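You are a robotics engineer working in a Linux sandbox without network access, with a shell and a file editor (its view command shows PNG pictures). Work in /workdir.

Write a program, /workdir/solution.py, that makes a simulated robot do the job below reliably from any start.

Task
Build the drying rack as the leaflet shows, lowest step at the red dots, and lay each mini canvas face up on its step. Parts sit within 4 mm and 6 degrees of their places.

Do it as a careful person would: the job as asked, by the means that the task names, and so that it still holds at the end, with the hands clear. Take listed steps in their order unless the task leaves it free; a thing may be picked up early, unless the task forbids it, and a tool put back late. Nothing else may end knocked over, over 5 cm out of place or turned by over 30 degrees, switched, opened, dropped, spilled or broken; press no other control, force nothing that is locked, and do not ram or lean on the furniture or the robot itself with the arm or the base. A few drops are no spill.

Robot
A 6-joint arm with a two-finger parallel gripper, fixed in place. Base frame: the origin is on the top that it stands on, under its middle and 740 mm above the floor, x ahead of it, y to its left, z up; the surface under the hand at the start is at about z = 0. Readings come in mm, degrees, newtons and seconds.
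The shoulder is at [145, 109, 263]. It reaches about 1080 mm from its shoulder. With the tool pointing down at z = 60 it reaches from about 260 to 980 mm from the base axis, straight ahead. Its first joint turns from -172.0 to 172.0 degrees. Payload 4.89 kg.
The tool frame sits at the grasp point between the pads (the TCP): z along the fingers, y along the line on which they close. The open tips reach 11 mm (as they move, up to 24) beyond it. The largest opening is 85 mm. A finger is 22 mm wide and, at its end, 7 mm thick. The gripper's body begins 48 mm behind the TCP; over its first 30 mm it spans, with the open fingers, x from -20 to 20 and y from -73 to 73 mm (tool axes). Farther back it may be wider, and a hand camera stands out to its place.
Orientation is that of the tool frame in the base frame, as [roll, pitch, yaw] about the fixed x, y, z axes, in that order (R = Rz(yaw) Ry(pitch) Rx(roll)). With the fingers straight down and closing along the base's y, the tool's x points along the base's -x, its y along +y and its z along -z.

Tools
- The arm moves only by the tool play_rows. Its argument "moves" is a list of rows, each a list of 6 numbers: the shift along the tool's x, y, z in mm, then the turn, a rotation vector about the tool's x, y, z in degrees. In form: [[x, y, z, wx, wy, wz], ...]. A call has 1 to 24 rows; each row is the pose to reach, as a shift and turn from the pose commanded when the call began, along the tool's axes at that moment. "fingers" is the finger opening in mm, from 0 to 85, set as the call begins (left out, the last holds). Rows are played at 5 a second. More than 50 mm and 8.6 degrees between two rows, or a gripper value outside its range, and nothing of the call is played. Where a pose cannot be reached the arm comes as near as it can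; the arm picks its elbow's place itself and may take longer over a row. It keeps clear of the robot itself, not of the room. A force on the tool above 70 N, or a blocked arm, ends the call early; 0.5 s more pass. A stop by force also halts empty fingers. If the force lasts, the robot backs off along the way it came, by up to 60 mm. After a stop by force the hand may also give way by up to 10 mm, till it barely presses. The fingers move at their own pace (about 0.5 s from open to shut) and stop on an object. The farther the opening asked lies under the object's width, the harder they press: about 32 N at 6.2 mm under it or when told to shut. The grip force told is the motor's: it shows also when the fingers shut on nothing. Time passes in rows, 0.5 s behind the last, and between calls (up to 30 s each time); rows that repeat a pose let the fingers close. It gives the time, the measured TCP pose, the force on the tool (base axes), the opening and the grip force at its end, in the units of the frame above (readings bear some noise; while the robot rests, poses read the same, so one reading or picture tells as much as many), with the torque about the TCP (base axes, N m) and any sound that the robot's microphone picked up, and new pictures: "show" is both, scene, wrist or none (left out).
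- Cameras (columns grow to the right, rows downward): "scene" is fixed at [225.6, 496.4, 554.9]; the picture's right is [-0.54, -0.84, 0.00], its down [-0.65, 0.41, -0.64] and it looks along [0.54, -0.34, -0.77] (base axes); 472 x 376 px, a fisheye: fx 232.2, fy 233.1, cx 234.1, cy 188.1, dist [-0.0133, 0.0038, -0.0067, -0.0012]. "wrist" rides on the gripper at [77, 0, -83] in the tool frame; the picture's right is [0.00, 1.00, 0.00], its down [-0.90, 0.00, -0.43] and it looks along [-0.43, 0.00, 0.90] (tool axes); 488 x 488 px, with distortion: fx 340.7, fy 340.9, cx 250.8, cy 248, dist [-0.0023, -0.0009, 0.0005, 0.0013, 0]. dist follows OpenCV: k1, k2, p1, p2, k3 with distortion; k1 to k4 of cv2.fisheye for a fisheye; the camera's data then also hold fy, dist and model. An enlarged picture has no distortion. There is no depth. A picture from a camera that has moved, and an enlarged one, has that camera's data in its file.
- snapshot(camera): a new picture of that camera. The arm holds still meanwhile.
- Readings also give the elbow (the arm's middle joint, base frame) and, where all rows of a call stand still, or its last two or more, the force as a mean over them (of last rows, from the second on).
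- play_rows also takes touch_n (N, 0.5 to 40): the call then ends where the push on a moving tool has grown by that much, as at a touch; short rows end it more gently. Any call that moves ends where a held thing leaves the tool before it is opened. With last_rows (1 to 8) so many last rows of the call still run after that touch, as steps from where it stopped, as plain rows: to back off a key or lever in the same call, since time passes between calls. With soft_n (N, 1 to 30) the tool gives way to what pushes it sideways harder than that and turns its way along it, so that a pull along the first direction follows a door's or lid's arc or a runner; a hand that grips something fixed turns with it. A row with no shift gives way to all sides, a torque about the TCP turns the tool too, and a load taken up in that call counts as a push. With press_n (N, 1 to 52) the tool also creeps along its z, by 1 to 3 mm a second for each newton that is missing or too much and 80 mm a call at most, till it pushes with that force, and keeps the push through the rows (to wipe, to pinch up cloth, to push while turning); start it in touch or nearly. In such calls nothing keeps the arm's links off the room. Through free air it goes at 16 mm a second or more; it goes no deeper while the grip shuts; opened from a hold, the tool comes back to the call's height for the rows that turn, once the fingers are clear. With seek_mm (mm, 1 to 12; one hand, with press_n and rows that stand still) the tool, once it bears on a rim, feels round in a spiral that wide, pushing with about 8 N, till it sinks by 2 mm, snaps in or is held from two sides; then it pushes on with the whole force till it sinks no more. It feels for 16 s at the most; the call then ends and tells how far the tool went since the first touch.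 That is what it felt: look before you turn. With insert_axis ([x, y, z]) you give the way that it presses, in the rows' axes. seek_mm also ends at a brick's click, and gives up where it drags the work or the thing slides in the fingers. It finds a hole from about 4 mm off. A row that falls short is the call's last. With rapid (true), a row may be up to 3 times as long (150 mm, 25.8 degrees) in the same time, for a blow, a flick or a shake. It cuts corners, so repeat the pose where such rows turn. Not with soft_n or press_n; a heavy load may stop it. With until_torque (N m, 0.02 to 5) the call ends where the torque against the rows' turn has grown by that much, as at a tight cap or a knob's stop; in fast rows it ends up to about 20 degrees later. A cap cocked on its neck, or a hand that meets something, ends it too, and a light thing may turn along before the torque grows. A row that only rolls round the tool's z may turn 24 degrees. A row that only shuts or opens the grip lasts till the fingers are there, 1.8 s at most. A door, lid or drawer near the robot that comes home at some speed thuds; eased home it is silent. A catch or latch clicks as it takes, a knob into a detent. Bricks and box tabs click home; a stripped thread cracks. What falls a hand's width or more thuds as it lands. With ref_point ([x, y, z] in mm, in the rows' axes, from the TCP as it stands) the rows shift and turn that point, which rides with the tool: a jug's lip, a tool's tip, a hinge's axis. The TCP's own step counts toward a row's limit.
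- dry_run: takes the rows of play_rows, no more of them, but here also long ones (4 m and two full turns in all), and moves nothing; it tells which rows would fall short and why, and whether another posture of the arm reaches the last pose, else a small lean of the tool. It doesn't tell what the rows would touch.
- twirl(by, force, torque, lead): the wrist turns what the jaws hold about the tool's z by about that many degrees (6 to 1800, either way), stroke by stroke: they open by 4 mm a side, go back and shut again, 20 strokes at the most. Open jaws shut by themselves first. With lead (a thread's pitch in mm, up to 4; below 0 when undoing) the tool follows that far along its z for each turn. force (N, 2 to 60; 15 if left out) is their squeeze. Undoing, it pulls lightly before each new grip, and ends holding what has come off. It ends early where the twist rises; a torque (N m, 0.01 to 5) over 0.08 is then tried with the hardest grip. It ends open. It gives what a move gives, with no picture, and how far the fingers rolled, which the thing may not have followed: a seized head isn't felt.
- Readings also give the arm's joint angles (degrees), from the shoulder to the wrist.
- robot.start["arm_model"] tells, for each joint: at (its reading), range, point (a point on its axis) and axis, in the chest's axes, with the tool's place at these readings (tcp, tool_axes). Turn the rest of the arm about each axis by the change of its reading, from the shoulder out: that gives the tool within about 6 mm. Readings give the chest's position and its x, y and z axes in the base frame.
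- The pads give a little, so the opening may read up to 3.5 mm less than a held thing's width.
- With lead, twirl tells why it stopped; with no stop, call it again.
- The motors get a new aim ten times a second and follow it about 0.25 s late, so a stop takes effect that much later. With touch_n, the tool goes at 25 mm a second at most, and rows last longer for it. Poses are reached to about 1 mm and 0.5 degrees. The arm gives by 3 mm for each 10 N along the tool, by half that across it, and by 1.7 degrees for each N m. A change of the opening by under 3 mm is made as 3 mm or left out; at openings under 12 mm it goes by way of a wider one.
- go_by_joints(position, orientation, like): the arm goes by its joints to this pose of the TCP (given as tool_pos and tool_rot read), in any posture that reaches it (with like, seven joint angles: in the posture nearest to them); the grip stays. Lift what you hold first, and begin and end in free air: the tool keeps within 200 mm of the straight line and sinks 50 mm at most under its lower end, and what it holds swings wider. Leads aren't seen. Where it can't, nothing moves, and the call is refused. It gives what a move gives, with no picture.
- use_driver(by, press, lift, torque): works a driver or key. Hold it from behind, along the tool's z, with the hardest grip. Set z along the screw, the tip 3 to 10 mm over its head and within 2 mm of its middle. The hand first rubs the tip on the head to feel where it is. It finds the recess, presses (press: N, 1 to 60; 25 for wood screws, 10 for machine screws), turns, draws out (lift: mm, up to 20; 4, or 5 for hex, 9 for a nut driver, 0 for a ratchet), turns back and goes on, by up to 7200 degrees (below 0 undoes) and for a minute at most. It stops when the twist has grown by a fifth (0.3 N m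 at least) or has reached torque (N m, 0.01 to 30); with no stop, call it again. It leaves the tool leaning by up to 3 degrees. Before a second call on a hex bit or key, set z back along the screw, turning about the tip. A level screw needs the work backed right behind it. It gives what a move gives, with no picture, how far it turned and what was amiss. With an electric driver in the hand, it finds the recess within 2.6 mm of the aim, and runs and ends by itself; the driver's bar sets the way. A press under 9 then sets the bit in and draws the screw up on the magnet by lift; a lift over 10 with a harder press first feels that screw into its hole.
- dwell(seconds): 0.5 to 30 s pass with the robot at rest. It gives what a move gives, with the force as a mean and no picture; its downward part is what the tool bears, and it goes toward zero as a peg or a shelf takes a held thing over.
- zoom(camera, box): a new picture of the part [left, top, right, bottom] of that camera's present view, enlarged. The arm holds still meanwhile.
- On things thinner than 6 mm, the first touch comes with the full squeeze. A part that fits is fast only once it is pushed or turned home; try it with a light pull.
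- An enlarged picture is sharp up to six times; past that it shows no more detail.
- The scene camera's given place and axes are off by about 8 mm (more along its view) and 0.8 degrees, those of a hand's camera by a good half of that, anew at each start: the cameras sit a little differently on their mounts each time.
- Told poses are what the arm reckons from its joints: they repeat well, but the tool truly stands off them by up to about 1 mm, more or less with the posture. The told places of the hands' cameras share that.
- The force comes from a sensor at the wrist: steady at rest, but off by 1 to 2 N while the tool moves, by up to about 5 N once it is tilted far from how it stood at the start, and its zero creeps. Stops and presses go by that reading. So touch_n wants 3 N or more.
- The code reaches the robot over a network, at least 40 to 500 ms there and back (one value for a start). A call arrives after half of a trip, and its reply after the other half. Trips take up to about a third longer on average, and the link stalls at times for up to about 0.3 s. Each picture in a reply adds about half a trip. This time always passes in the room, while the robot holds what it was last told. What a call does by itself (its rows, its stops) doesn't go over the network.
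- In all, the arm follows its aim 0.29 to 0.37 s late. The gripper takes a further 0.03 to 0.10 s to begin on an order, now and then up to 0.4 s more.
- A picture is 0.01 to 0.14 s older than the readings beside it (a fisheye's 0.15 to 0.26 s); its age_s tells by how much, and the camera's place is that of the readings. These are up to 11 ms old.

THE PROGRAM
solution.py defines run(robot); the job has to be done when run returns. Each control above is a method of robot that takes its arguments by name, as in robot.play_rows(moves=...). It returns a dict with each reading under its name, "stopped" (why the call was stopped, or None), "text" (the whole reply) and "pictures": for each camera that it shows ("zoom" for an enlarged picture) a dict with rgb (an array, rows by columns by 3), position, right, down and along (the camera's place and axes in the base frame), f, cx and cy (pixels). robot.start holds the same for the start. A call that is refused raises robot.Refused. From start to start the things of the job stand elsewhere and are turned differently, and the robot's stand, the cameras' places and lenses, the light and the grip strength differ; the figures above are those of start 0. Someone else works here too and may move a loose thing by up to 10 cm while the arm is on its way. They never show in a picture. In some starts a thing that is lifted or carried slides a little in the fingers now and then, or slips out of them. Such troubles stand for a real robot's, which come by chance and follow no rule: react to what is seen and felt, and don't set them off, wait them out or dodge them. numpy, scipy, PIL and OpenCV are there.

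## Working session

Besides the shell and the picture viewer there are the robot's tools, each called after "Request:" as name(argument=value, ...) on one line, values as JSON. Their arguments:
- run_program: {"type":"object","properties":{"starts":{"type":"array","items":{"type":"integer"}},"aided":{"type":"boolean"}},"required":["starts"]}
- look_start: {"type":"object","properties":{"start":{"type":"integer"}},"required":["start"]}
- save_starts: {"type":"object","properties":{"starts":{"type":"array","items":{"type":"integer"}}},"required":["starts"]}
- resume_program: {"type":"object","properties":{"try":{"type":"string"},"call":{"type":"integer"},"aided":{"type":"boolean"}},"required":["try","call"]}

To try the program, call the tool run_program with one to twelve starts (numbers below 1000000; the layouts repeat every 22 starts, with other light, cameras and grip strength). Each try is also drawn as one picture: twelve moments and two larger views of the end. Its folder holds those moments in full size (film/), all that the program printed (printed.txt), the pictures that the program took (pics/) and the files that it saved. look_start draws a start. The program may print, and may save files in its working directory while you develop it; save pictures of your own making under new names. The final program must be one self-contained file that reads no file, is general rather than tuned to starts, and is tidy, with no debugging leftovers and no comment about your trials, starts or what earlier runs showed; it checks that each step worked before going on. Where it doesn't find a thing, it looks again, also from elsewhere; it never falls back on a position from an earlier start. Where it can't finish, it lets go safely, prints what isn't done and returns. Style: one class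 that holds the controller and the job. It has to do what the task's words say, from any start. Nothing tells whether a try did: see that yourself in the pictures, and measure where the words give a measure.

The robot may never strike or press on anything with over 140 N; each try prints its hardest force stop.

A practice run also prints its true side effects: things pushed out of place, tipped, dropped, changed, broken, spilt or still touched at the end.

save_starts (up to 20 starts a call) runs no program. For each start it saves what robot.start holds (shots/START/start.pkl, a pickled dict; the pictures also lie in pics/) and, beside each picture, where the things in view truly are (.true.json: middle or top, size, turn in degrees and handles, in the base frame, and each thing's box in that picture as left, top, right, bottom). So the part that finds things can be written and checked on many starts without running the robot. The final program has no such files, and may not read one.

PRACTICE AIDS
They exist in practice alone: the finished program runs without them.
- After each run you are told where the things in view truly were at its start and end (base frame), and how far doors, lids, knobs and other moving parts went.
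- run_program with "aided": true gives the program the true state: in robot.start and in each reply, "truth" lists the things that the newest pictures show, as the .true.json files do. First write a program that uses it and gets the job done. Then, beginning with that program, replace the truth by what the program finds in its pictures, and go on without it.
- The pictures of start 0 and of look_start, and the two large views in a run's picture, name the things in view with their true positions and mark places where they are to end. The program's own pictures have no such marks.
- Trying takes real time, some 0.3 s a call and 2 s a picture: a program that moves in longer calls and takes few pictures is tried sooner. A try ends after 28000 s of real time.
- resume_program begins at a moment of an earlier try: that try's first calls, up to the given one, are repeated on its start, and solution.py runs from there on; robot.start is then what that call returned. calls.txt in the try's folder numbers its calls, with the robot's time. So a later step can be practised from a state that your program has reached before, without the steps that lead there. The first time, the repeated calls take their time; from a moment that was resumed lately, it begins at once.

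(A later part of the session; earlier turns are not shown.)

```bash
cd /workdir && cat dev/p1_geom.py dev/p2_parts.py
```

```text
"""Builds the drying rack from the leaflet and lays the three mini canvases on it.

Poses are 4x4 matrices in the robot's base frame, in millimetres; angles are in degrees.
The rack's frame lies on the table under the middle of the oak base, with x pointing away
from the red dots and y to the left.
"""
from contextlib import suppress
from itertools import islice, product
from operator import itemgetter
from types import SimpleNamespace

import cv2
import numpy as np
from numpy.linalg import inv, norm
from scipy.ndimage import gaussian_filter1d
from scipy.optimize import least_squares
from scipy.spatial.transform import Rotation


# ---------------------------------------------------------------- rigid motions

def shift(x=0.0, y=0.0, z=0.0):
    pose = np.eye(4)
    pose[:3, 3] = x, y, z
    return pose


def twist(steps):
    """Poses from rows of a shift and a rotation vector."""
    steps = np.asarray(steps, float)
    poses = np.zeros(steps.shape[:-1] + (4, 4))
    poses[..., :3, :3] = Rotation.from_rotvec(steps[..., 3:], degrees=True).as_matrix()
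    poses[..., :3, 3] = steps[..., :3]
    poses[..., 3, 3] = 1
    return poses


def untwist(poses):
    turns = Rotation.from_matrix(poses[..., :3, :3]).as_rotvec(degrees=True)
    return np.concatenate([poses[..., :3, 3], turns], -1)


def turn(axis, degrees):
    return twist(np.eye(6)[3 + "xyz".index(axis)] * degrees)


def apply(poses, points):
    return np.asarray(points, float) @ np.swapaxes(poses[..., :3, :3], -1, -2) + poses[..., None, :3, 3]


def unit(vectors):
    return vectors / np.maximum(norm(vectors, axis=-1, keepdims=True), 1e-9)


def dot(a, b):
    return (a * b).sum(-1)


def apart(a, b):
    """Distance and angle between two poses."""
    step = untwist(inv(a) @ b)
    return norm(step[:3]), norm(step[3:])


def heading(pose):
    return np.degrees(np.arctan2(pose[1, 0], pose[0, 0]))


def eased(rows):
    """Fractions of a move that starts and ends gently, in a little more than so many rows."""
    count = int(np.ceil(rows)) + 2
    sizes = np.minimum(np.minimum(np.arange(1, count + 1), np.arange(count, 0, -1)), 2.5)
    return np.cumsum(sizes) / sizes.sum()


def line(start, end, step=34.0):
    move = untwist(inv(start) @ end)
    return start @ twist(np.outer(eased(max(norm(move[:3]) / step, norm(move[3:]) / 6)), move))


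def to_segment(points, a, b):
    along = np.clip(dot(points - a, b - a) / np.maximum(dot(b - a, b - a), 1e-9), 0, 1)
    return norm(points - a - along[..., None] * (b - a), axis=-1)


def to_box(points, box):
    """Signed distance to a box given as x0, x1, y0, y1, z0, z1."""
    out = np.maximum(np.subtract(box[0::2], points), np.subtract(points, box[1::2]))
    return norm(np.maximum(out, 0), axis=-1) + np.minimum(out.max(-1), 0)


# ---------------------------------------------------------------- the arm and its hand

DOWN = np.diag([-1.0, 1.0, -1.0, 1.0])
UP = np.array([0.0, 0.0, 1.0])
UPPER_ARM, FOREARM, SHOULDER_OFFSET, WRIST_OFFSET, WRIST_LINK, TOOL_LENGTH = 425, 392, 138, 134, 100, 242
POLE, LEAST_PAN = np.array([-70.0, -157.0]), -110
PLINTH, PLATE = (-130, 150, -200, 131, 0, 100), (-130, 151, -216, 131, 68, 98)


def tip_reach(gap):
    """How far the finger tips stand beyond the TCP at this opening."""
    return np.sqrt(57 ** 2 - (gap / 2 - 5.5) ** 2) - 33


def hand_spheres(gap, closed):
    """Centres (tool frame) and radii of spheres that cover the hand as it shuts from one opening to another."""
    half, tip = gap / 2, tip_reach(closed)
    spheres = [(80, 0, -96, 36), (52, 0, -125, 25)]
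    spheres += [(0, 0, z, radius) for z, radius in ((-118, 44), (-150, 48), (-195, 52), (-242, 68))]
    for x, side in product((-1, 0, 1), (-1, 1)):
        spheres += [(10 * x, side * (half + y), tip - back, 1) for y, back in product((1, 6.5), (1, 10, 20))]
        spheres += [(6 * x, side * (half + 9), tip - 28, 6), (6 * x, side * (half + 16), tip - 47, 11),
                    (6 * x, side * max(half + 21, 52), -62, 13)]
        spheres += [(12 * x, side * y, z, 9) for y, z in product((0, 16, 32), (-57, -74))]
    spheres = np.array(spheres, float)
    return spheres[:, :3], spheres[:, 3]


def posture(poses, hub, load=()):
    """For tool poses: the margin of the arm and of held points to the robot itself and to the
    joints' ends, and points along the forearm and the wrist."""
    x, y, z = (poses[..., :3, k] for k in range(3))
    wrist = poses[..., :3, 3] - TOOL_LENGTH * z - hub
    radius = np.hypot(wrist[..., 0], wrist[..., 1])
    pan = np.arctan2(wrist[..., 1], wrist[..., 0]) - np.arcsin(WRIST_OFFSET / np.maximum(radius, WRIST_OFFSET))
    out = np.stack([np.cos(pan), np.sin(pan), 0 * pan], -1)
    left = np.cross(UP, out)
    link = unit(np.cross(z, left))
    inner = wrist - WRIST_LINK * link
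    span = np.hypot(dot(inner, out), inner[..., 2]) + 1e-6
    lift = np.arctan2(dot(inner, out), inner[..., 2]) - np.arccos(
        np.clip((UPPER_ARM ** 2 + span ** 2 - FOREARM ** 2) / (2 * UPPER_ARM * span), -1, 1))
    roll = np.degrees(np.arctan2(dot(y, link), -dot(x, link)))
    shoulder = hub + SHOULDER_OFFSET * left
    rise = UPPER_ARM * (np.sin(lift)[..., None] * out + np.cos(lift)[..., None] * UP)
    inner, elbow = hub + inner, hub + rise
    forearm_end = inner - WRIST_OFFSET * left
    margins = [to_segment(inner, shoulder, shoulder + rise) - 138, UPPER_ARM + FOREARM - 12 - span,
               radius - WRIST_OFFSET - 20, 4 * (175 - abs(roll)), 400 * (0.98 - abs(dot(z, left))),
               6 * (np.degrees(pan) - LEAST_PAN)]
    for a, b, size in ((shoulder, shoulder + rise, 85), (shoulder + rise, elbow, 75), (elbow, forearm_end, 72)):
        margins.append(to_segment(POLE, a[..., :2], b[..., :2]) - size)
    margins += [to_box(point, PLATE) - 70 for point in (inner, forearm_end)]
    points = apply(poses, [(77, 0, -95), (0, 40, -60), (0, -40, -60), (0, 0, -150), (0, 0, -240), (0, 0, 0), *load])
    sizes = np.array([111, 120, 120, 155, 155, 100] + [92] * len(load))
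    for a, b in ((shoulder, shoulder + rise), (hub, shoulder), (hub, hub * [1, 1, 0.4])):
        margins.append((to_segment(points, a[..., None, :], b[..., None, :]) - sizes).min(-1))
    margins.append((to_box(points[..., :6, :], PLINTH) - (sizes[:6] - 70)).min(-1))
    links = [inner, (inner + forearm_end) / 2] + [forearm_end + share * (elbow - forearm_end) for share in (0, 0.2, 0.4, 0.6)]
    return np.min(margins, 0), np.stack(links, -2)


def about_hub(pose, hub):
    """Azimuth, radius and height of a pose about the first joint's axis."""
    x, y = pose[:2, 3] - hub[:2]
    return np.array([np.degrees(np.arctan2(y, x)), np.hypot(x, y), pose[2, 3]])


def moved_to(poses, places, hub):
    """The poses, unturned, at other azimuths, radii and heights."""
    azimuth, radius, height = np.moveaxis(places, -1, 0)
    poses = np.array(poses)
    poses[..., :3, 3] = np.stack([hub[0] + radius * np.cos(np.radians(azimuth)),
                                  hub[1] + radius * np.sin(np.radians(azimuth)), height], -1)
    return poses


def sweep(start, end, hub, long_way=False):
    """Poses that swing the tool round the first joint; what it holds level at both ends stays level."""
    _, _, z, w = Rotation.from_matrix(end[:3, :3] @ start[:3, :3].T).as_quat(canonical=True)
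    yaw = 2 * np.degrees(np.arctan2(z, w))
    yaw -= 360 * np.sign(yaw) * long_way
    tilt = untwist(inv(turn("z", yaw) @ start) @ end) * [0, 0, 0, 1, 1, 1]
    first, last = about_hub(start, hub), about_hub(end, hub)
    length = np.hypot(np.radians(last[0] - first[0]) * max(first[1], last[1]), norm((last - first)[1:]))
    rows = max(length / 30, (abs(yaw) + norm(tilt)) / 6)
    if rows < 1e-3:
        return end[None]
    shares = eased(rows)[:, None]
    turned = twist(shares * [0, 0, 0, 0, 0, yaw]) @ start @ twist(shares * tilt)
    return moved_to(turned, first + shares * (last - first), hub)


def bent(path, shortfall, random):
    """A path with the same ends, bent bit by bit so as to lessen the shortfall of room along it."""
    halves = path[:-1] @ twist(untwist(inv(path[:-1]) @ path[1:]) / 2)
    path = np.insert(path, np.arange(1, len(path)), halves, 0)
    rows, lack, failures = np.arange(len(path)), shortfall(path), 0
    for _ in range(500):
        if lack.max() < 0.5 or failures > 80:
            break
        middle = random.choice(rows, p=lack / lack.sum())
        bump = np.clip(1 - abs(rows - middle) / random.uniform(4, 24), 0, np.minimum(rows, rows[::-1]) / 4)
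        trial = path @ twist(np.outer(bump, random.normal(0, (14, 14, 14, 2, 2, 2))))
        steps = untwist(inv(trial[:-1]) @ trial[1:])
        failures += 1
        if norm(steps[:, :3], axis=1).max() < 36 and norm(steps[:, 3:], axis=1).max() < 7:
            trial_lack = shortfall(trial)
            if norm(trial_lack) < norm(lack):
                path, lack, failures = trial, trial_lack, 0
    return path


# ---------------------------------------------------------------- the parts
# Each kind of thing has edges to fit, boxes that hide what lies behind them, a bulk that must not be
# hit, colour marks to search for, and the colours that it shows, that of its underside last.
# A part that is carried also has:
#   grips    the ways to hold it
#   twins    cost and pose of the equally good ways to lie in its place
#   flips    cost and pose of the ways to lie with the same outline; tells: the marks that tell them apart
#   rests    poses in which it can be set down on the table for a new grip
#   heights  where its origin may be while it waits; play: how far it may be off once placed
#   hover, lift, entry  how far above it the hand looks, how far it is raised, where the slow descent begins
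#   slack, drop  how far it may slide in the fingers, and how far above its place it may be let go

BASE_TOP, GROOVE_FLOOR, GROOVE_OFFSET, NOTCH_OFFSET = 29, 13, 88, 16
STEPS = ((-72, 68), (0, 98), (72, 128))
RAIL_RINGS = ((81, 5.85), (82, 3.9), (94, 3.9), (95, 5.85), (99, 5.85), (100, 4.7))


def pieces(corners, length=12.0, closed=True):
    """A chain of corners cut into short straight pieces."""
    corners = np.array(corners, float)
    cut = []
    for a, b in list(zip(corners, np.roll(corners, -1, 0)))[:None if closed else -1]:
        stops = np.linspace(a, b, int(np.ceil(norm(b - a) / length)) + 1)
        cut += zip(stops, stops[1:])
    return cut


def rectangle(x, y, z, length):
    return pieces([(-x, -y, z), (x, -y, z), (x, y, z), (-x, y, z)], length)


def border(x, y, z):
    return np.mean(rectangle(x, y, z, 20), 1)


def patch(xs, ys, z):
    return np.array(list(product(xs, ys, [z])), float)


def spaced(end, count):
    return np.linspace(-end, end, count)


def grip(cost, frame, lean, gaps, overlap, skew=0):
    """A grip with the pads at a frame's origin and the tips by the overlap beyond; the gaps are those of the
    open and of the shut fingers. A skewed grip turns the part as it shuts."""
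    tool = turn("y", lean) @ DOWN @ shift(z=overlap - tip_reach(gaps[1]))
    return SimpleNamespace(cost=cost, gaps=gaps, hold=frame @ tool, take=frame @ turn("z", skew) @ tool)


def dip(lean):
    """How far a leaning finger's corner hangs under the middle of its tip."""
    return 11 * abs(np.sin(np.radians(lean)))


def low_grip(cost, frame, lean, gaps, depth, skew=0):
    """A grip in which the fingers' lowest corners reach a depth under a frame's origin."""
    return grip(cost, frame @ shift(z=dip(lean) - depth * (1 - np.cos(np.radians(lean)))), lean, gaps, depth, skew)


def fixed_edges(edges):
    edges = np.array(edges, float)
    return lambda _eye: edges


def tray_edges():
    knob = [(10 * np.cos(a), 10 * np.sin(a), 30) for a in np.arange(14) * np.pi / 7]
    edges = 2 * pieces(knob)
    for sign, z in product((-1, 1), (0, 8.5)):
        edges += pieces([(-92, 75.8 * sign, z), (92, 75.8 * sign, z)], 16, False)
        edges += pieces([(99.8 * sign, -68, z), (99.8 * sign, 68, z)], 16, False)
    return edges


def side_edges():
    notch = [(-6.1, 0), (-4.6, 1.5), (-4.6, 8), (4.6, 8), (4.6, 1.5), (6.1, 0)]
    step = [(-36, 0), *((end * NOTCH_OFFSET + x, depth) for end in (-1, 1) for x, depth in notch), (36, 0)]
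    top = [(middle + x, height - depth) for middle, height in STEPS for x, depth in step]
    edges = [((x, -4.5, z), (x, 4.5, z)) for x, z in top]
    for y in (-4.5, 4.5):
        outline = pieces([(x, y, z) for x, z in [(-108, 0), *top, (108, 0)]], 16)
        edges += [(a, b) for a, b in outline if norm(b - a) > 6]
    return edges


def rail_edges(eye):
    """Outlines and shoulders of a rail, which depend on where it is seen from."""
    x, radius, share = np.moveaxis(RAIL_PIECES, -1, 0)
    angle = np.arctan2(eye[2], eye[1]) + share * np.arccos(radius / max(norm(eye[1:]), 7))
    return np.stack([x, radius * np.cos(angle), radius * np.sin(angle)], -1)


def rail_pieces():
    """A rail's edges as place along it, radius, and share of the way from its near side to its outline."""
    edges = []
    for end, share in product((-1, 1), (-1, 1)):
        outline = [(end * x, radius, share) for x, radius in ((0, 5.85), (72, 5.85), *RAIL_RINGS)]
        edges += pieces(outline[:2], 12, False) + pieces(outline[1:], 3.1, False)
        edges += [((end * x, radius, 0), (end * x, radius, 0.6 * share)) for x, radius in RAIL_RINGS]
    return np.array(edges, float)


RAIL_PIECES = rail_pieces()

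BASE = SimpleNamespace(
    shows=("walnut",),
    edges=fixed_edges(rectangle(125, 110, BASE_TOP, 16)),
    boxes=[(-125, 125, -110, 110, 0, BASE_TOP)],
    bulk=[(-125, 125, -110, 110, 0, BASE_TOP), (-115, -103, -74, 74, 0, 35), (103, 115, -74, 74, 0, 35)],
    marks=[(0.6, "wood", patch(spaced(90, 5), spaced(70, 4), 29)), (0.4, "wood", border(119, 104, 29)),
           (-0.6, "wood", border(137, 122, 29)), (0.2, "walnut", patch(spaced(90, 6), (-88, 88), 29)),
           (-0.2, "walnut", patch(spaced(90, 6), (-72, 72), 29)), (0.3, "red", patch([-109], (-12, 0, 12), 35))])

MAST = (-104, -60, -189, -145, 98, 1500)
STAND = SimpleNamespace(shows=("white", "violet"), boxes=[PLATE], bulk=[PLATE, MAST])

LEAFLET_SHEET = shift(-51) @ turn("y", 29.6)
LEAFLET = SimpleNamespace(
    shows=("white", "walnut", "green", "magenta", "violet"),
    edges=fixed_edges(pieces([(0, -210, 0), (0, 210, 0), (0, 210, 305), (0, -210, 305)], 20)),
    boxes=[(0, 4, -211, 211, 0, 307)],
    bulk=[(-4, 8, -216, 216, 0, 312)],
    marks=[(weight, "white", patch([0.568 * z - 51], ys, z)) for z in (90, 10, 170, 255)
           for weight, ys in ((0.25, spaced(203, 12)), (-0.15, (-226, -218, 218, 226)))]
    + [(-0.3, "white", patch([-60], spaced(190, 12), 0))])

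TRAY = SimpleNamespace(
    name="tray", shows=("white",), hover=30, lift=45, slack=8, entry=12, drop=2, heights=(0,),
    play=(12, 12, 0, 0, 0, 6),
    edges=fixed_edges(tray_edges()),
    boxes=[(-100, 100, -76, 76, 0, 8.5), (-7, 7, -7, 7, 0, 30)],
    bulk=[(-100, 100, -76, 76, 0, 3), (-10, 10, -10, 10, 0, 30)],
    marks=[(0.2, "black", patch(spaced(4, 2), spaced(4, 2), 20)), (0.4, "white", patch(spaced(75, 6), spaced(50, 4), 5)),
           (0.4, "white", border(95, 71, 5)), (-0.7, "white", border(107, 83, 5))],
    grips=[grip(abs(lean) + 10 * (spin % 180 > 0), shift(z=19 + dip(lean) / 3) @ turn("z", spin), lean, (42, 22), 11)
           for lean in (0, 10, -10, 17, -17, 24, -24, 32, -32) for spin in range(0, 360, 45)],
    twins=[(0, turn("z", spin)) for spin in (0, 180)],
    rests=[np.eye(4)], flips=[(0, turn("z", spin)) for spin in (0, 180)], tells=[])

SIDE = SimpleNamespace(
    name="side", shows=("white",), hover=50, lift=50, slack=10, entry=22, drop=13, heights=(8,),
    play=(8, 1.5, 9, 3, 5, 0.5),
    edges=fixed_edges(side_edges()),
    boxes=[(x - 36, 108, -4.5, 4.5, 0, z - 8) for x, z in STEPS]
    + [(x + a, x + b, -4.5, 4.5, 0, z - 0.6) for x, z in STEPS for a, b in ((-36, -21), (-11, 11), (21, 36))],
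    bulk=[(x - 36, x + 36, -4.5, 4.5, 0, z) for x, z in STEPS],
    marks=[(weight, "bright", patch(x + np.array([-31, -26, -6, 0, 6, 26, 31]), ys, z))
           for x, z in (STEPS[1], STEPS[0], STEPS[2]) for weight, ys in ((1 / 3, [0]), (-0.25, (-11, 11)))]
    + [(-0.1, "bright", patch((1.6 * x, 1.66 * x), [0], z)) for x, z in STEPS[::2]],
    grips=[grip(abs(lean) + abs(x - 12) + (z - 77) + spin / 30, shift(x, 0, z) @ turn("z", spin), lean, (22, 9), 19)
           for lean in (0, 6, -6, 12, -12, 18, -18, 25, -25) for x in (10, 3, -4) for z in (77, 87) for spin in (0, 180)]
    + [low_grip(250 + abs(abs(lean) - 40) + 20 * (lean < 0),
                shift(72, 0, 112) @ turn("x", face) @ turn("z", spin), lean, (85, 72), 3.5)
       for face, spin, lean in product((90, -90), (90, -90), (0, 15, -15, 30, -30, 40, -40, 50, -50, 60))],
    twins=[(0, np.eye(4))],
    rests=[shift(z=4.5) @ turn("x", face) @ shift(z=-60) for face in (90, -90)],
    flips=[(0, np.eye(4))], tells=[])

RAIL = SimpleNamespace(
    name="rail", shows=("walnut",), hover=19, lift=35, slack=4, entry=13, drop=1.5, heights=(14, 6),
    play=(8, 8, 8, 0, 5, 4),
    edges=rail_edges,
    boxes=[(-100, 100, -3.5, 3.5, -3.5, 3.5)],
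    bulk=[(-100, 100, -5.9, 5.9, -5.9, 5.9)],
    marks=[(0.6, "walnut", patch(spaced(76, 12), (-2, 2), 0)), (-0.6, "walnut", patch(spaced(76, 12), (-12, 12), 0)),
           (0.4, "wood", patch((-96, -88, -78, 78, 88, 96), [0], 0)),
           (-0.4, "wood", np.vstack([patch((-107, 107), spaced(3, 3), 0), patch((-90, 90), (-12, 12), 0)]))],
    grips=[grip(3 * abs(lean) + abs(x + 12) + 2 * abs(roll),
                turn("z", spin) @ turn("x", roll) @ shift(x, 0, dip(lean) / 2), lean, (25, 11.7), 4.5)
           for lean in (0, 15, -15) for x in (-12, -34, 30) for roll in (0, 20, -20) for spin in (0, 180)],
    twins=[(abs(roll), turn("z", spin) @ turn("x", roll))
           for roll in (0, 10, -10, 18, -18, 25, -25, 30, -30, 36, -36) for spin in (0, 180)],
    rests=[shift(z=6)], flips=[(0, turn("z", spin)) for spin in (0, 180)], tells=[])


def canvas(colour):
    """A mini canvas; its dark end lies along x."""
    return SimpleNamespace(
        name=f"{colour} canvas", shows=(colour, "white"), hover=25, lift=35, slack=6, entry=10, drop=4,
        heights=(8.5,), play=(12, 10, 0, 0, 0, 6),
        edges=fixed_edges(rectangle(75.85, 25.35, 7.2, 13) + rectangle(76, 25.4, -8.2, 18)
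                          + [((x, y, -8.5), (x, y, 8.5)) for x, y in product((-76, 76), (-25.5, 25.5))]),
        boxes=[(-76, 76, -25.5, 25.5, -8.5, 7.4)],
        bulk=[(-76, 76, -25.5, 25.5, -8.5, 8.5)],
        marks=[(1.0, colour, patch(np.linspace(-70, 45, 9), spaced(19, 3), 8.5)), (-0.8, colour, border(81, 32, 8.5)),
               (0.15, "black", patch((68, 72), spaced(19, 3), 8.5))],
        grips=[low_grip(abs(lean) + abs(x) * 0.6, shift(x) @ turn("z", spin), lean, (61, 50.8), 6.5)
               for lean in (0, 12, -12, 20, -20, 26, -26, 33, 40, 48, 56, 64) for x in spaced(60, 9) for spin in (0, 180)]
        + [low_grip(80 + abs(abs(lean) - 45), turn("x", roll) @ turn("z", spin) @ shift(x), lean, gaps, depth)
           for roll, gaps, depth in ((180, (61, 50.8), 6.5), (90, (28, 17), 0), (-90, (28, 17), 0))
           for spin, x, lean in product((0, 180), (-30, 30, 55), (0, 20, -20, 35, 45, 55))]
        + [low_grip(200 + lean + abs(skew), turn("z", spin) @ shift(58), lean, (85, 50.8), 6.5, skew)
           for spin, lean, skew in product((0, 180), (30, 46, 52, 58), (15, -15, 26, -26, 34, -34))],
        twins=[(0, np.eye(4))],
        rests=[shift(z=8.5), shift(z=76) @ turn("y", 90), shift(z=76) @ turn("y", -90)],
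        flips=[(0, np.eye(4)), (0.1, turn("z", 180)), (0.1, turn("x", 180)), (0.1, turn("y", 180))],
        tells=[(1, colour, patch(spaced(45, 7), spaced(12, 3), 8.6)), (-1, colour, patch(spaced(45, 7), spaced(12, 3), -8.6))]
        + [(-end, colour, patch(end * np.array([64, 68, 72]), spaced(19, 5), 8.6)) for end in (-1, 1)])


CANVASES = [canvas(colour) for colour in ("green", "magenta", "violet")]


def leaflet_steps():
    """The leaflet's steps in order: a kind of part, its place in the rack's frame, and the steps that cover it."""
    rails = [(RAIL, shift(x + end * NOTCH_OFFSET, 0, GROOVE_FLOOR + z - 4) @ turn("z", 90), [9 + k])
             for k, (x, z) in enumerate(STEPS) for end in (-1, 1)]
    sides = [(SIDE, shift(0, end * GROOVE_OFFSET, GROOVE_FLOOR), range(3, 9)) for end in (-1, 1)]
    canvases = [(kind, shift(x, 0, GROOVE_FLOOR + z + 10.4) @ turn("z", 90), []) for kind, (x, z) in zip(CANVASES, STEPS)]
    return [SimpleNamespace(kind=kind, place=place, covers=covers, thing=None, tries=0)
            for kind, place, covers in [(TRAY, shift(z=BASE_TOP), range(3, 9)), *sides, *rails, *canvases]]
```

```bash
cd /workdir && cat dev/p3_vision.py dev/p4_search.py
```

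```text
# ---------------------------------------------------------------- pictures

def camera_pose(picture):
    pose = shift(*picture["position"])
    axes = np.array([picture["right"], picture["down"], picture["along"]]).T
    pose[:3, :3] = Rotation.from_matrix(axes).as_matrix()
    return pose


def make_view(picture, tool, mount, gap):
    """A picture of the hand's camera with its lens, its place and the pixels that the fingers leave free."""
    view = SimpleNamespace(
        rgb=np.asarray(picture["rgb"], np.float32), tool=tool, camera=tool @ mount, dist=picture.get("dist"),
        focal=np.array([picture["f"], picture.get("fy", picture["f"])]),
        centre=np.array([picture["cx"], picture["cy"]]))
    free = np.zeros(view.rgb.shape[:2], np.uint8)
    free[2:-2, 2:-2] = 1
    half, tip = gap / 2, tip_reach(gap)
    pad = [(12, half - 0.3, tip + 1.5), (12, half + 8.5, tip + 1.5), (12, half - 0.3, tip - 42), (14, half + 16, tip - 32)]
    links = [(16, half + 3, tip - 36), (16, half + 22, tip - 33), (20, 6, -72), (18, half + 40, tip - 50), (20, 75, -70)]
    for corners, side in product((pad, links), (-1, 1)):
        corners = np.concatenate([np.multiply(corners, [x, side, 1]) for x in (-1, 1)])
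        pixels = project(view, apply(tool, corners))
        cv2.fillConvexPoly(free, cv2.convexHull(pixels.astype(np.int32)), 0)
    view.free = free.astype(np.float32)
    return view


def project(view, points):
    local = (points - view.camera[:3, 3]) @ view.camera[:3, :3]
    x, y = (np.clip(local[..., k] / np.maximum(local[..., 2], 1), -3, 3) for k in (0, 1))
    if view.dist is not None:
        k1, k2, p1, p2 = view.dist[:4]
        square = np.minimum(x * x + y * y, 2)
        gain = 1 + k1 * square + k2 * square ** 2
        x, y = (x * gain + 2 * p1 * x * y + p2 * (square + 2 * x * x),
                y * gain + 2 * p2 * x * y + p1 * (square + 2 * y * y))
    return np.where(local[..., 2:] > 1, np.stack([x, y], -1) * view.focal + view.centre, -1e4)


def sample(image, pixels):
    """An image's values at any array of pixel places; zero outside it."""
    flat = pixels.reshape(-1, 2).astype(np.float32)
    grid = np.resize(flat, (len(flat) // 1024 + 1, 1024, 2))
    values = cv2.remap(image, grid, None, cv2.INTER_LINEAR)
    return values.reshape((-1,) + image.shape[2:])[:len(flat)].reshape(pixels.shape[:-1] + image.shape[2:])


def first_hit(points, eye, solids):
    """At what share of the way from the eye to each point a solid, given as a pose and a box, comes first."""
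    shares = np.full(len(points), np.inf)
    for pose, box in solids:
        start, ends = apply(inv(pose), [eye]), apply(inv(pose), points)
        ray = ends - start + 1e-9
        low, high = (np.add(box[0::2], 0.3) - start) / ray, (np.add(box[1::2], -0.3) - start) / ray
        enters, leaves = np.maximum(np.minimum(low, high).max(1), 0), np.maximum(low, high).min(1)
        shares = np.where(enters < leaves, np.minimum(shares, enters), shares)
    return shares


def hidden(points, eye, solids):
    return first_hit(points, eye, solids) < 1


# ---------------------------------------------------------------- fitting a shape's edges to pictures

def probe(view, shape, pose, frame, spread, solids):
    """For each visible piece of a shape's edges: how it moves across itself in the picture when
    the shape moves in the given frame, and the offsets and strengths of the colour steps near it."""
    eye = view.camera[:3, 3]
    local = shape.edges(apply(inv(pose), [eye])[0])
    middles = apply(pose, local.mean(1))
    ends, pixels = project(view, apply(pose, local)), project(view, middles)
    along = ends[:, 1] - ends[:, 0]
    seen = (sample(view.free, pixels) > 0.9) & (norm(along, axis=1) > 1.5)
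    seen &= ~hidden(middles, eye, [*solids, *((pose, box) for box in shape.boxes)])
    local, middles, pixels, along = local[seen], middles[seen], pixels[seen], along[seen]
    normals = unit(along[:, ::-1] * [1, -1])
    nudged = apply(frame @ twist(0.05 * np.eye(6)) @ inv(frame), middles)
    slopes = dot(project(view, nudged) - pixels, normals).T / 0.05
    reach = int(np.clip(np.max(norm(slopes * spread, axis=1), initial=0) + 7, 8, 70))
    across = np.arange(-reach, reach + 0.1, 0.5)
    places = (pixels[:, None, None] + across[:, None, None] * normals[:, None, None]
              + np.linspace(-0.42, 0.42, 9)[:, None] * along[:, None, None])
    profile = sample(view.rgb, places).mean(2)
    steps = norm(gaussian_filter1d(profile, 1.5, axis=1, order=1), axis=-1)
    steps /= gaussian_filter1d(profile.mean(-1), 8, axis=1) + 30
    before, here, after = steps[:, :-2], steps[:, 1:-1], steps[:, 2:]
    peaks = (here > before) & (here >= after) & (sample(view.free, places[:, 1:-1, 4]) > 0.9)
    strengths = np.where(peaks, here / (here + 0.04), 0)
    offsets = across[1:-1] + 0.25 * np.clip((after - before) / np.maximum(2 * here - before - after, 1e-9), -1, 1)
    best = np.argsort(-strengths, axis=1)[:, :10]
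    return SimpleNamespace(points=local.mean(1), pixels=pixels, normals=normals, slopes=slopes,
                           offsets=np.take_along_axis(offsets, best, 1),
                           strengths=np.take_along_axis(strengths, best, 1))


def match(found, moved, width):
    """The offset of the step that best explains each piece, and how well it does."""
    agreement = found.strengths * np.exp(-0.5 * ((found.offsets - moved[:, None]) / width) ** 2)
    return np.take_along_axis(found.offsets, agreement.argmax(1)[:, None], 1)[:, 0], agreement.max(1)


def best_step(found, spread, pull, random):
    """The motion within the spread that lays most pieces on colour steps, by a narrowing random search."""
    grid = np.arange(-72, 72.1, 0.5)
    rows = np.arange(len(found.slopes))
    steps = np.vstack([np.zeros(6), random.uniform(-1, 1, (4000, 6)) * spread])
    scale = np.maximum(np.sqrt((found.slopes ** 2).mean(0)), 1e-3)
    widest = np.clip(np.max(scale * spread) / 7, 1.2, 5)
    for width in np.geomspace(widest, 0.9, 5):
        table = (found.strengths[:, None] * np.exp(
            -0.5 * ((found.offsets[:, None] - grid[:, None]) / width) ** 2)).max(-1)
        cells = np.clip(np.rint((steps @ found.slopes.T + 72) * 2), 0, len(grid) - 1).astype(int)
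        scores = table[rows, cells].mean(1) - pull(steps)
        leaders = steps[np.argsort(-scores)[:40]]
        jitter = random.normal(size=(30, 40, 6)) * np.minimum(0.6 * width / scale, 0.3 * spread)
        steps = np.vstack([leaders, (leaders + jitter).reshape(-1, 6)])
    return leaders[0]


def fit(views, shape, guess, spread, solids=(), frame=None):
    """The pose near a guess at which a shape's edges lie on those in the views, and the share that do.
    The spread tells how far it may be from the guess along and about the axes of the frame."""
    frame = guess if frame is None else frame
    spread, random = np.maximum(spread, 1e-3), np.random.default_rng(0)

    def pose_at(total):
        return frame @ twist(total) @ inv(frame) @ guess

    def pull(totals):
        return 0.015 * ((totals / spread) ** 2).sum(-1)

    def refine(total, share):
        probes = [probe(view, shape, pose_at(total), frame @ twist(total), share * spread, solids) for view in views]
        found = SimpleNamespace(**{key: np.concatenate([vars(one)[key] for one in probes]) for key in vars(probes[0])})
        if len(found.slopes) < 8:
            return total, 0.0
        step = best_step(found, share * spread, lambda steps: pull(total + steps), random) if share else np.zeros(6)
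        for width in (1.5, 1.1, 0.9, 0.9):
            offsets, weights = match(found, found.slopes @ step, width)
            weighted = found.slopes.T * weights
            step = np.linalg.solve(weighted @ found.slopes + np.diag(4 / spread ** 2),
                                   weighted @ offsets - 4 * total / spread ** 2)
        return untwist(twist(total) @ twist(step)), match(found, found.slopes @ step, 0.9)[1].mean()

    total = refine(refine(np.zeros(6), 1)[0], 0.35)[0]
    lengthwise = np.r_[(inv(frame) @ pose_at(total))[:3, 0], 0, 0, 0]
    reach = min(norm(lengthwise * spread), 6)
    trials = [refine(total + lengthwise * x, 0) for x in (0, *np.arange(-reach, reach + 0.1, 0.75))]
    total, quality = refine(max(trials, key=lambda trial: trial[1] - pull(trial[0]))[0], 0)
    return pose_at(total), quality


def refit(views, shape, guess, usual, unusual, solids=(), frame=None):
    """Like fit within the usual spread, unless a pose within the unusual one is clearly better."""
    near, far = (fit(views, shape, guess, spread, solids, frame) for spread in (usual, unusual))
    return far if far[1] > near[1] + 0.07 else near


def calibrate(views, mount, rack):
    """The camera's true place on the hand and the rack's pose, from views of the base out of several postures."""
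    poses = [fit([view], BASE, rack, (16, 16, 8, 0.5, 0.5, 4))[0] for view in views]
    values = np.zeros(12)
    expected = np.array([6, 6, 6, 0.6, 0.6, 0.6, 20, 20, 3, 0.05, 0.05, 5])

    def misses(values, probes):
        for view in views:
            view.camera = view.tool @ mount @ twist(values[:6])
        pose = rack @ twist(values[6:])
        return np.concatenate([weights * (dot(project(view, apply(pose, found.points)) - found.pixels, found.normals) - offsets)
                               for view, (found, offsets, weights) in zip(views, probes)])

    for _ in range(3):
        probes = [probe(view, BASE, pose, pose, 0, ()) for view, pose in zip(views, poses)]
        probes = [(found, *match(found, np.zeros(len(found.slopes)), 1.2)) for found in probes]
        values = least_squares(lambda v: np.r_[misses(v, probes), 0.3 * v / expected], values,
                               loss="soft_l1", f_scale=0.3).x
        poses = [rack @ twist(values[6:])] * len(views)
    misses(values, probes)
    return mount @ twist(values[:6]), poses[0], np.mean([weights.mean() for _, _, weights in probes])


# ---------------------------------------------------------------- finding things by their colours

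CELL = 3.0
CORNER = np.array([-480.0, -1080.0])
CELLS = np.stack(np.meshgrid(np.arange(530), np.arange(720), indexing="ij"), -1)


def ramp(values, none, full):
    return np.clip((values - none) / (full - none), 0, 1)


def chroma(rgb):
    logs = np.log(cv2.GaussianBlur(rgb, (0, 0), 0.7) + 6)
    return logs[..., 0] - logs[..., 1], logs[..., 1] - logs[..., 2]


def colour_cast(views):
    """How much yellower than usual the red table top looks."""
    red, yellow = np.concatenate([np.reshape(chroma(view.rgb), (2, -1)) for view in views], 1)
    table = (red > 0.4) & (yellow > -0.1) & (yellow < 0.6 * red)
    return np.median(yellow[table]) - 0.19 if table.any() else 0.0


def colours(view, cast):
    """For each colour that matters, how surely each pixel has it."""
    red, yellow = chroma(view.rgb)
    red, yellow = red - 0.06, yellow - 0.09 - cast
    hue, strength, light = np.degrees(np.arctan2(yellow, red)), np.hypot(red, yellow), view.rgb.mean(-1)

    def hues(low, high, least):
        return ramp(hue, low - 4, low + 4) * ramp(hue, high + 4, high - 4) * ramp(strength, 0.75 * least, 1.25 * least)

    contrast = np.log((light + 10) / (cv2.GaussianBlur(light, (0, 0), view.focal[0] / 40) + 10))
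    wood, white = hues(25, 80, 0.16), ramp(strength, 0.24, 0.14) * ramp(light, 50, 100)
    maps = dict(red=hues(-12, 23, 0.2), wood=wood, walnut=wood * ramp(contrast, 0.1, -0.2),
                white=white, bright=white * ramp(contrast, 0, 0.3), black=ramp(contrast, -0.1, -0.6),
                green=ramp(red, -0.3, -0.6), magenta=hues(-58, -20, 0.4), violet=hues(-115, -60, 0.25))
    return {name: values.astype(np.float32) for name, values in maps.items()}


def uncovered(view, solids):
    """The pixels that show neither the fingers nor one of the solids."""
    mask = view.free.copy()
    for pose, box in solids:
        corners = project(view, apply(pose, list(product(box[0:2], box[2:4], box[4:6]))))
        if corners.min() > -5e3:
            cv2.fillConvexPoly(mask, cv2.convexHull(corners.astype(np.int32)), 0)
    return mask


def top_map(views, masks, colour, height):
    """A colour's share on a level plane, cell by cell, as all the views see it."""
    total, weight = np.zeros((2,) + CELLS.shape[:2], np.float32)
    for view, mask in zip(views, masks):
        points = np.c_[view.camera[:2, 3] + 100 * np.array(list(product((-1, 1), (-1, 1)))), [height] * 4]
        points[:, :2] += view.camera[:2, 2] * (height - view.camera[2, 3]) / view.camera[2, 2]
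        to_pixels = cv2.getPerspectiveTransform(
            ((points[:, :2] - CORNER) / CELL)[:, ::-1].astype(np.float32), project(view, points).astype(np.float32))
        layers = cv2.warpPerspective(np.dstack([view.colours[colour] * mask, mask]), to_pixels, total.shape[::-1],
                                     flags=cv2.INTER_LINEAR | cv2.WARP_INVERSE_MAP)
        offsets = CELLS * CELL + CORNER - view.camera[:2, 3]
        nearness = (offsets @ view.camera[:2, 2] + (height - view.camera[2, 3]) * view.camera[2, 2] > 0) / (
            1 + (norm(offsets, axis=-1) / 300) ** 4)
        total += layers[..., 0] * nearness
        weight += layers[..., 1] * nearness
    return total / np.maximum(weight, 1e-3)


def table_top(views):
    """The convex outline of the red table top and, cell by cell, the distance to what is not bare table."""
    table = top_map(views, [view.free for view in views], "red", 0) > 0.6
    table = cv2.morphologyEx(table.astype(np.uint8), cv2.MORPH_OPEN, np.ones((7, 7), np.uint8))
    _, labels, sizes, _ = cv2.connectedComponentsWithStats(table)
    places = CELLS[(table > 0) & (sizes[labels, cv2.CC_STAT_AREA] > 600)] * CELL + CORNER
    hull = cv2.convexHull(np.vstack([places, [(0, 0), (1, 0), (0, 1)]]).astype(np.float32))
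    bare = cv2.distanceTransform(cv2.morphologyEx(table, cv2.MORPH_CLOSE, np.ones((7, 7), np.uint8)), cv2.DIST_L2, 5)
    return cv2.approxPolyDP(hull, 8, True)[:, 0].astype(float), CELL * bare


def inside(outline, points):
    """How far points lie within a convex outline that runs anticlockwise."""
    inward = unit(np.roll(outline, -1, 0) - outline)[:, ::-1] * [-1, 1]
    return (points[..., :2] @ inward.T - dot(outline, inward)).min(-1)


def share(views, colour, points, solids=(), unseen=0.0):
    """How much of a colour the views show at those of the points that they can see."""
    total, weight = unseen, 1.0
    for view in views:
        pixels = project(view, points)
        seen = sample(view.free, pixels) * ~hidden(points, view.camera[:3, 3], solids)
        total += seen @ sample(view.colours[colour], pixels)
        weight += seen.sum()
    return total / weight


def search(views, marks, height, outline, solids=(), count=1, stride=1):
    """The best level poses, with their scores, for a thing told by marks: each a weight, a colour and points.
    The first mark must hold near the thing's origin."""
    masks = [uncovered(view, solids) for view in views]
    maps = {key: top_map(views, masks, *key) for key in {(colour, height + points[0, 2]) for _, colour, points in marks}}
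    likely = cv2.blur(maps[marks[0][1], height + marks[0][2][0, 2]], (3, 3))[::stride, ::stride] > 0.25
    cells = CELLS[::stride, ::stride][likely]
    cells = cells[inside(outline, cells * CELL + CORNER) > 0]
    angles = np.arange(-180, 180, 3.0)
    scores = np.zeros((len(cells), len(angles)), np.float32)
    starts = cells @ [CELLS.shape[1], 1]
    for weight, colour, points in marks:
        values = maps[colour, height + points[0, 2]].ravel()
        for k, angle in enumerate(angles):
            offsets = np.rint(apply(turn("z", angle), points)[:, :2] / CELL).astype(int) @ [CELLS.shape[1], 1]
            scores[:, k] += weight * values.take(starts[:, None] + offsets, mode="clip").mean(1)
    found = []
    while len(found) < count and scores.size and scores.max() > 0:
        cell, k = np.unravel_index(scores.argmax(), scores.shape)
        found.append((shift(*(cells[cell] * CELL + CORNER), height) @ turn("z", angles[k]), float(scores[cell, k])))
        local = apply(inv(found[-1][0]), np.c_[cells * CELL + CORNER, np.zeros(len(cells))])
        scores[np.all(abs(local[:, :2]) < abs(np.vstack([mark[2] for mark in marks])[:, :2]).max(0) + 8, axis=1)] = 0
    return found


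def skin(kind):
    """Points on a part's faces and their outward normals, each as long as the area that it stands for."""
    points, normals = [], []
    for box, axis, end in product(kind.bulk, range(3), (0, 1)):
        low, size = np.array(box[0::2]), np.subtract(box[1::2], box[0::2])
        shares = [(np.arange(count) + 0.5) / count for count in np.ceil(size / 15)]
        shares[axis] = [end]
        face = low + size * list(product(*shares))
        points += list(face)
        normals += [np.eye(3)[axis] * (2 * end - 1) * size.prod() / size[axis] / len(face)] * len(face)
    return np.array(points), np.array(normals)


def evidence(view, kind, things):
    """For every other pixel of a view: its ray, how far that runs to the table or a known thing, and how it
    speaks for or against the top and the underside of an unknown part of the kind."""
    rows, columns = np.indices(view.free.shape)[:, ::2, ::2]
    rays = np.dstack([(np.dstack([columns, rows]) - view.centre) / view.focal, np.ones(rows.shape)])
    rays, eye = unit(rays.reshape(-1, 3)) @ view.camera[:3, :3].T, view.camera[:3, 3]
    depths = [first_hit(eye + rays, eye, [(thing.pose, box) for box in thing.kind.bulk]) for thing in things]
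    depths = np.reshape(depths + [eye[2] / np.maximum(-rays[:, 2], 0.05)], (-1,) + rows.shape)
    layers = [depths.min(0)]
    for colour in kind.shows[0], kind.shows[-1]:
        known = np.uint8([colour in thing.kind.shows for thing in things] + [False])[depths.argmin(0)]
        votes = 2 * ramp(cv2.GaussianBlur(view.colours[colour], (0, 0), 2.5), 0.1, 0.6)[::2, ::2] - 1
        votes = np.where(cv2.dilate(known, np.ones((3, 3), np.uint8)), np.minimum(votes, 0), votes)
        layers.append(cv2.GaussianBlur(votes * view.free[::2, ::2], (0, 0), 1.5))
    return SimpleNamespace(view=view, rays=rays, layers=np.dstack(layers).astype(np.float32))


def cover(clues, surface, poses):
    """For poses of a part's skin, the votes of the pixels that it covers in all views, and the most they could be."""
    points, normals = surface
    places, facing = apply(poses, points), normals @ np.swapaxes(poses[:, :3, :3], 1, 2)
    total = most = 0
    for clue in clues:
        to_eye = clue.view.camera[:3, 3] - places
        distance = norm(to_eye, axis=-1)
        depth, top, under = np.moveaxis(sample(clue.layers, project(clue.view, places) / 2), -1, 0)
        areas = np.maximum(dot(facing, to_eye), 0) / distance ** 3
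        total += (areas * np.where(normals[:, 2] < 0, under, top) * (distance < depth + 4)).sum(1)
        most += areas.sum(1)
    return total - abs(total) * np.clip(-places[..., 2].min(1) / 40, 0, 1), most


def hunt(clues, kind, outline, distinct):
    """Likely poses of a part that may lie anyhow, best first and distinct by so many millimetres."""
    random = np.random.default_rng(0)
    points, normals = skin(kind)
    surface, seeds = (points - points.mean(0), normals), []
    for clue in clues:
        depth, top, under = clue.layers.reshape(-1, 3).T
        places = clue.view.camera[:3, 3] + clue.rays * (depth - 160 * random.random(len(depth)) ** 2)[:, None]
        seeds += list(places[(np.maximum(top, under) > 0.5) & (inside(outline, places) > 0)])
    if not seeds:
        return []
    turns = np.c_[90 * random.integers(4, size=12000) + random.normal(0, 15, 12000),
                  random.normal(0, 15, 12000) + random.choice([0, 0, 0, 90], 12000), random.uniform(0, 360, 12000)]
    poses = twist(np.c_[random.choice(seeds, 12000), Rotation.from_euler("xyz", turns, True).as_rotvec(True)])
    scores = np.concatenate([cover(clues, surface, some)[0] for some in np.split(poses, 6)])
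    for keep, size in zip(np.geomspace(200, 24, 16).astype(int), np.geomspace(14, 1, 16)):
        steps = random.normal(0, size, (keep, 24, 6)) * (random.random((keep, 24, 6)) < 0.6) * (np.arange(24) > 0)[:, None]
        families = poses[np.argsort(-scores)[:keep], None] @ twist(steps.reshape(-1, 6)).reshape(keep, 24, 4, 4)
        trials = cover(clues, surface, families.reshape(-1, 4, 4))[0].reshape(keep, 24)
        poses, scores = families[np.arange(keep), trials.argmax(1)], trials.max(1)
    found = []
    for pose in poses[np.argsort(-scores)] @ shift(*-points.mean(0)):
        twins = [other @ flip for other in found for _, flip in kind.flips]
        if plausible(clues, kind, pose) and all(norm(apply(pose - twin, points), axis=1).max() > distinct for twin in twins):
            found.append(pose)
    return found


def plausible(clues, kind, pose):
    total, most = cover(clues, skin(kind), pose[None])
    return total[0] > 0.06 * most[0]


def free_fit(views, kind, guess, solids):
    """Like fit, for a part that may lie at any slant; it is begun afresh several times."""
    random, middle = np.random.default_rng(0), shift(*skin(kind)[0].mean(0))
    best = guess, 0.0
    for size in (0, 4, 4, 3, 3, 2):
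        frame = best[0] @ middle @ twist(random.normal(0, size, 6))
        best = max(best, fit(views, kind, frame @ inv(middle), (6, 6, 6, 5, 5, 5), solids, frame), key=itemgetter(1))
    return best
```

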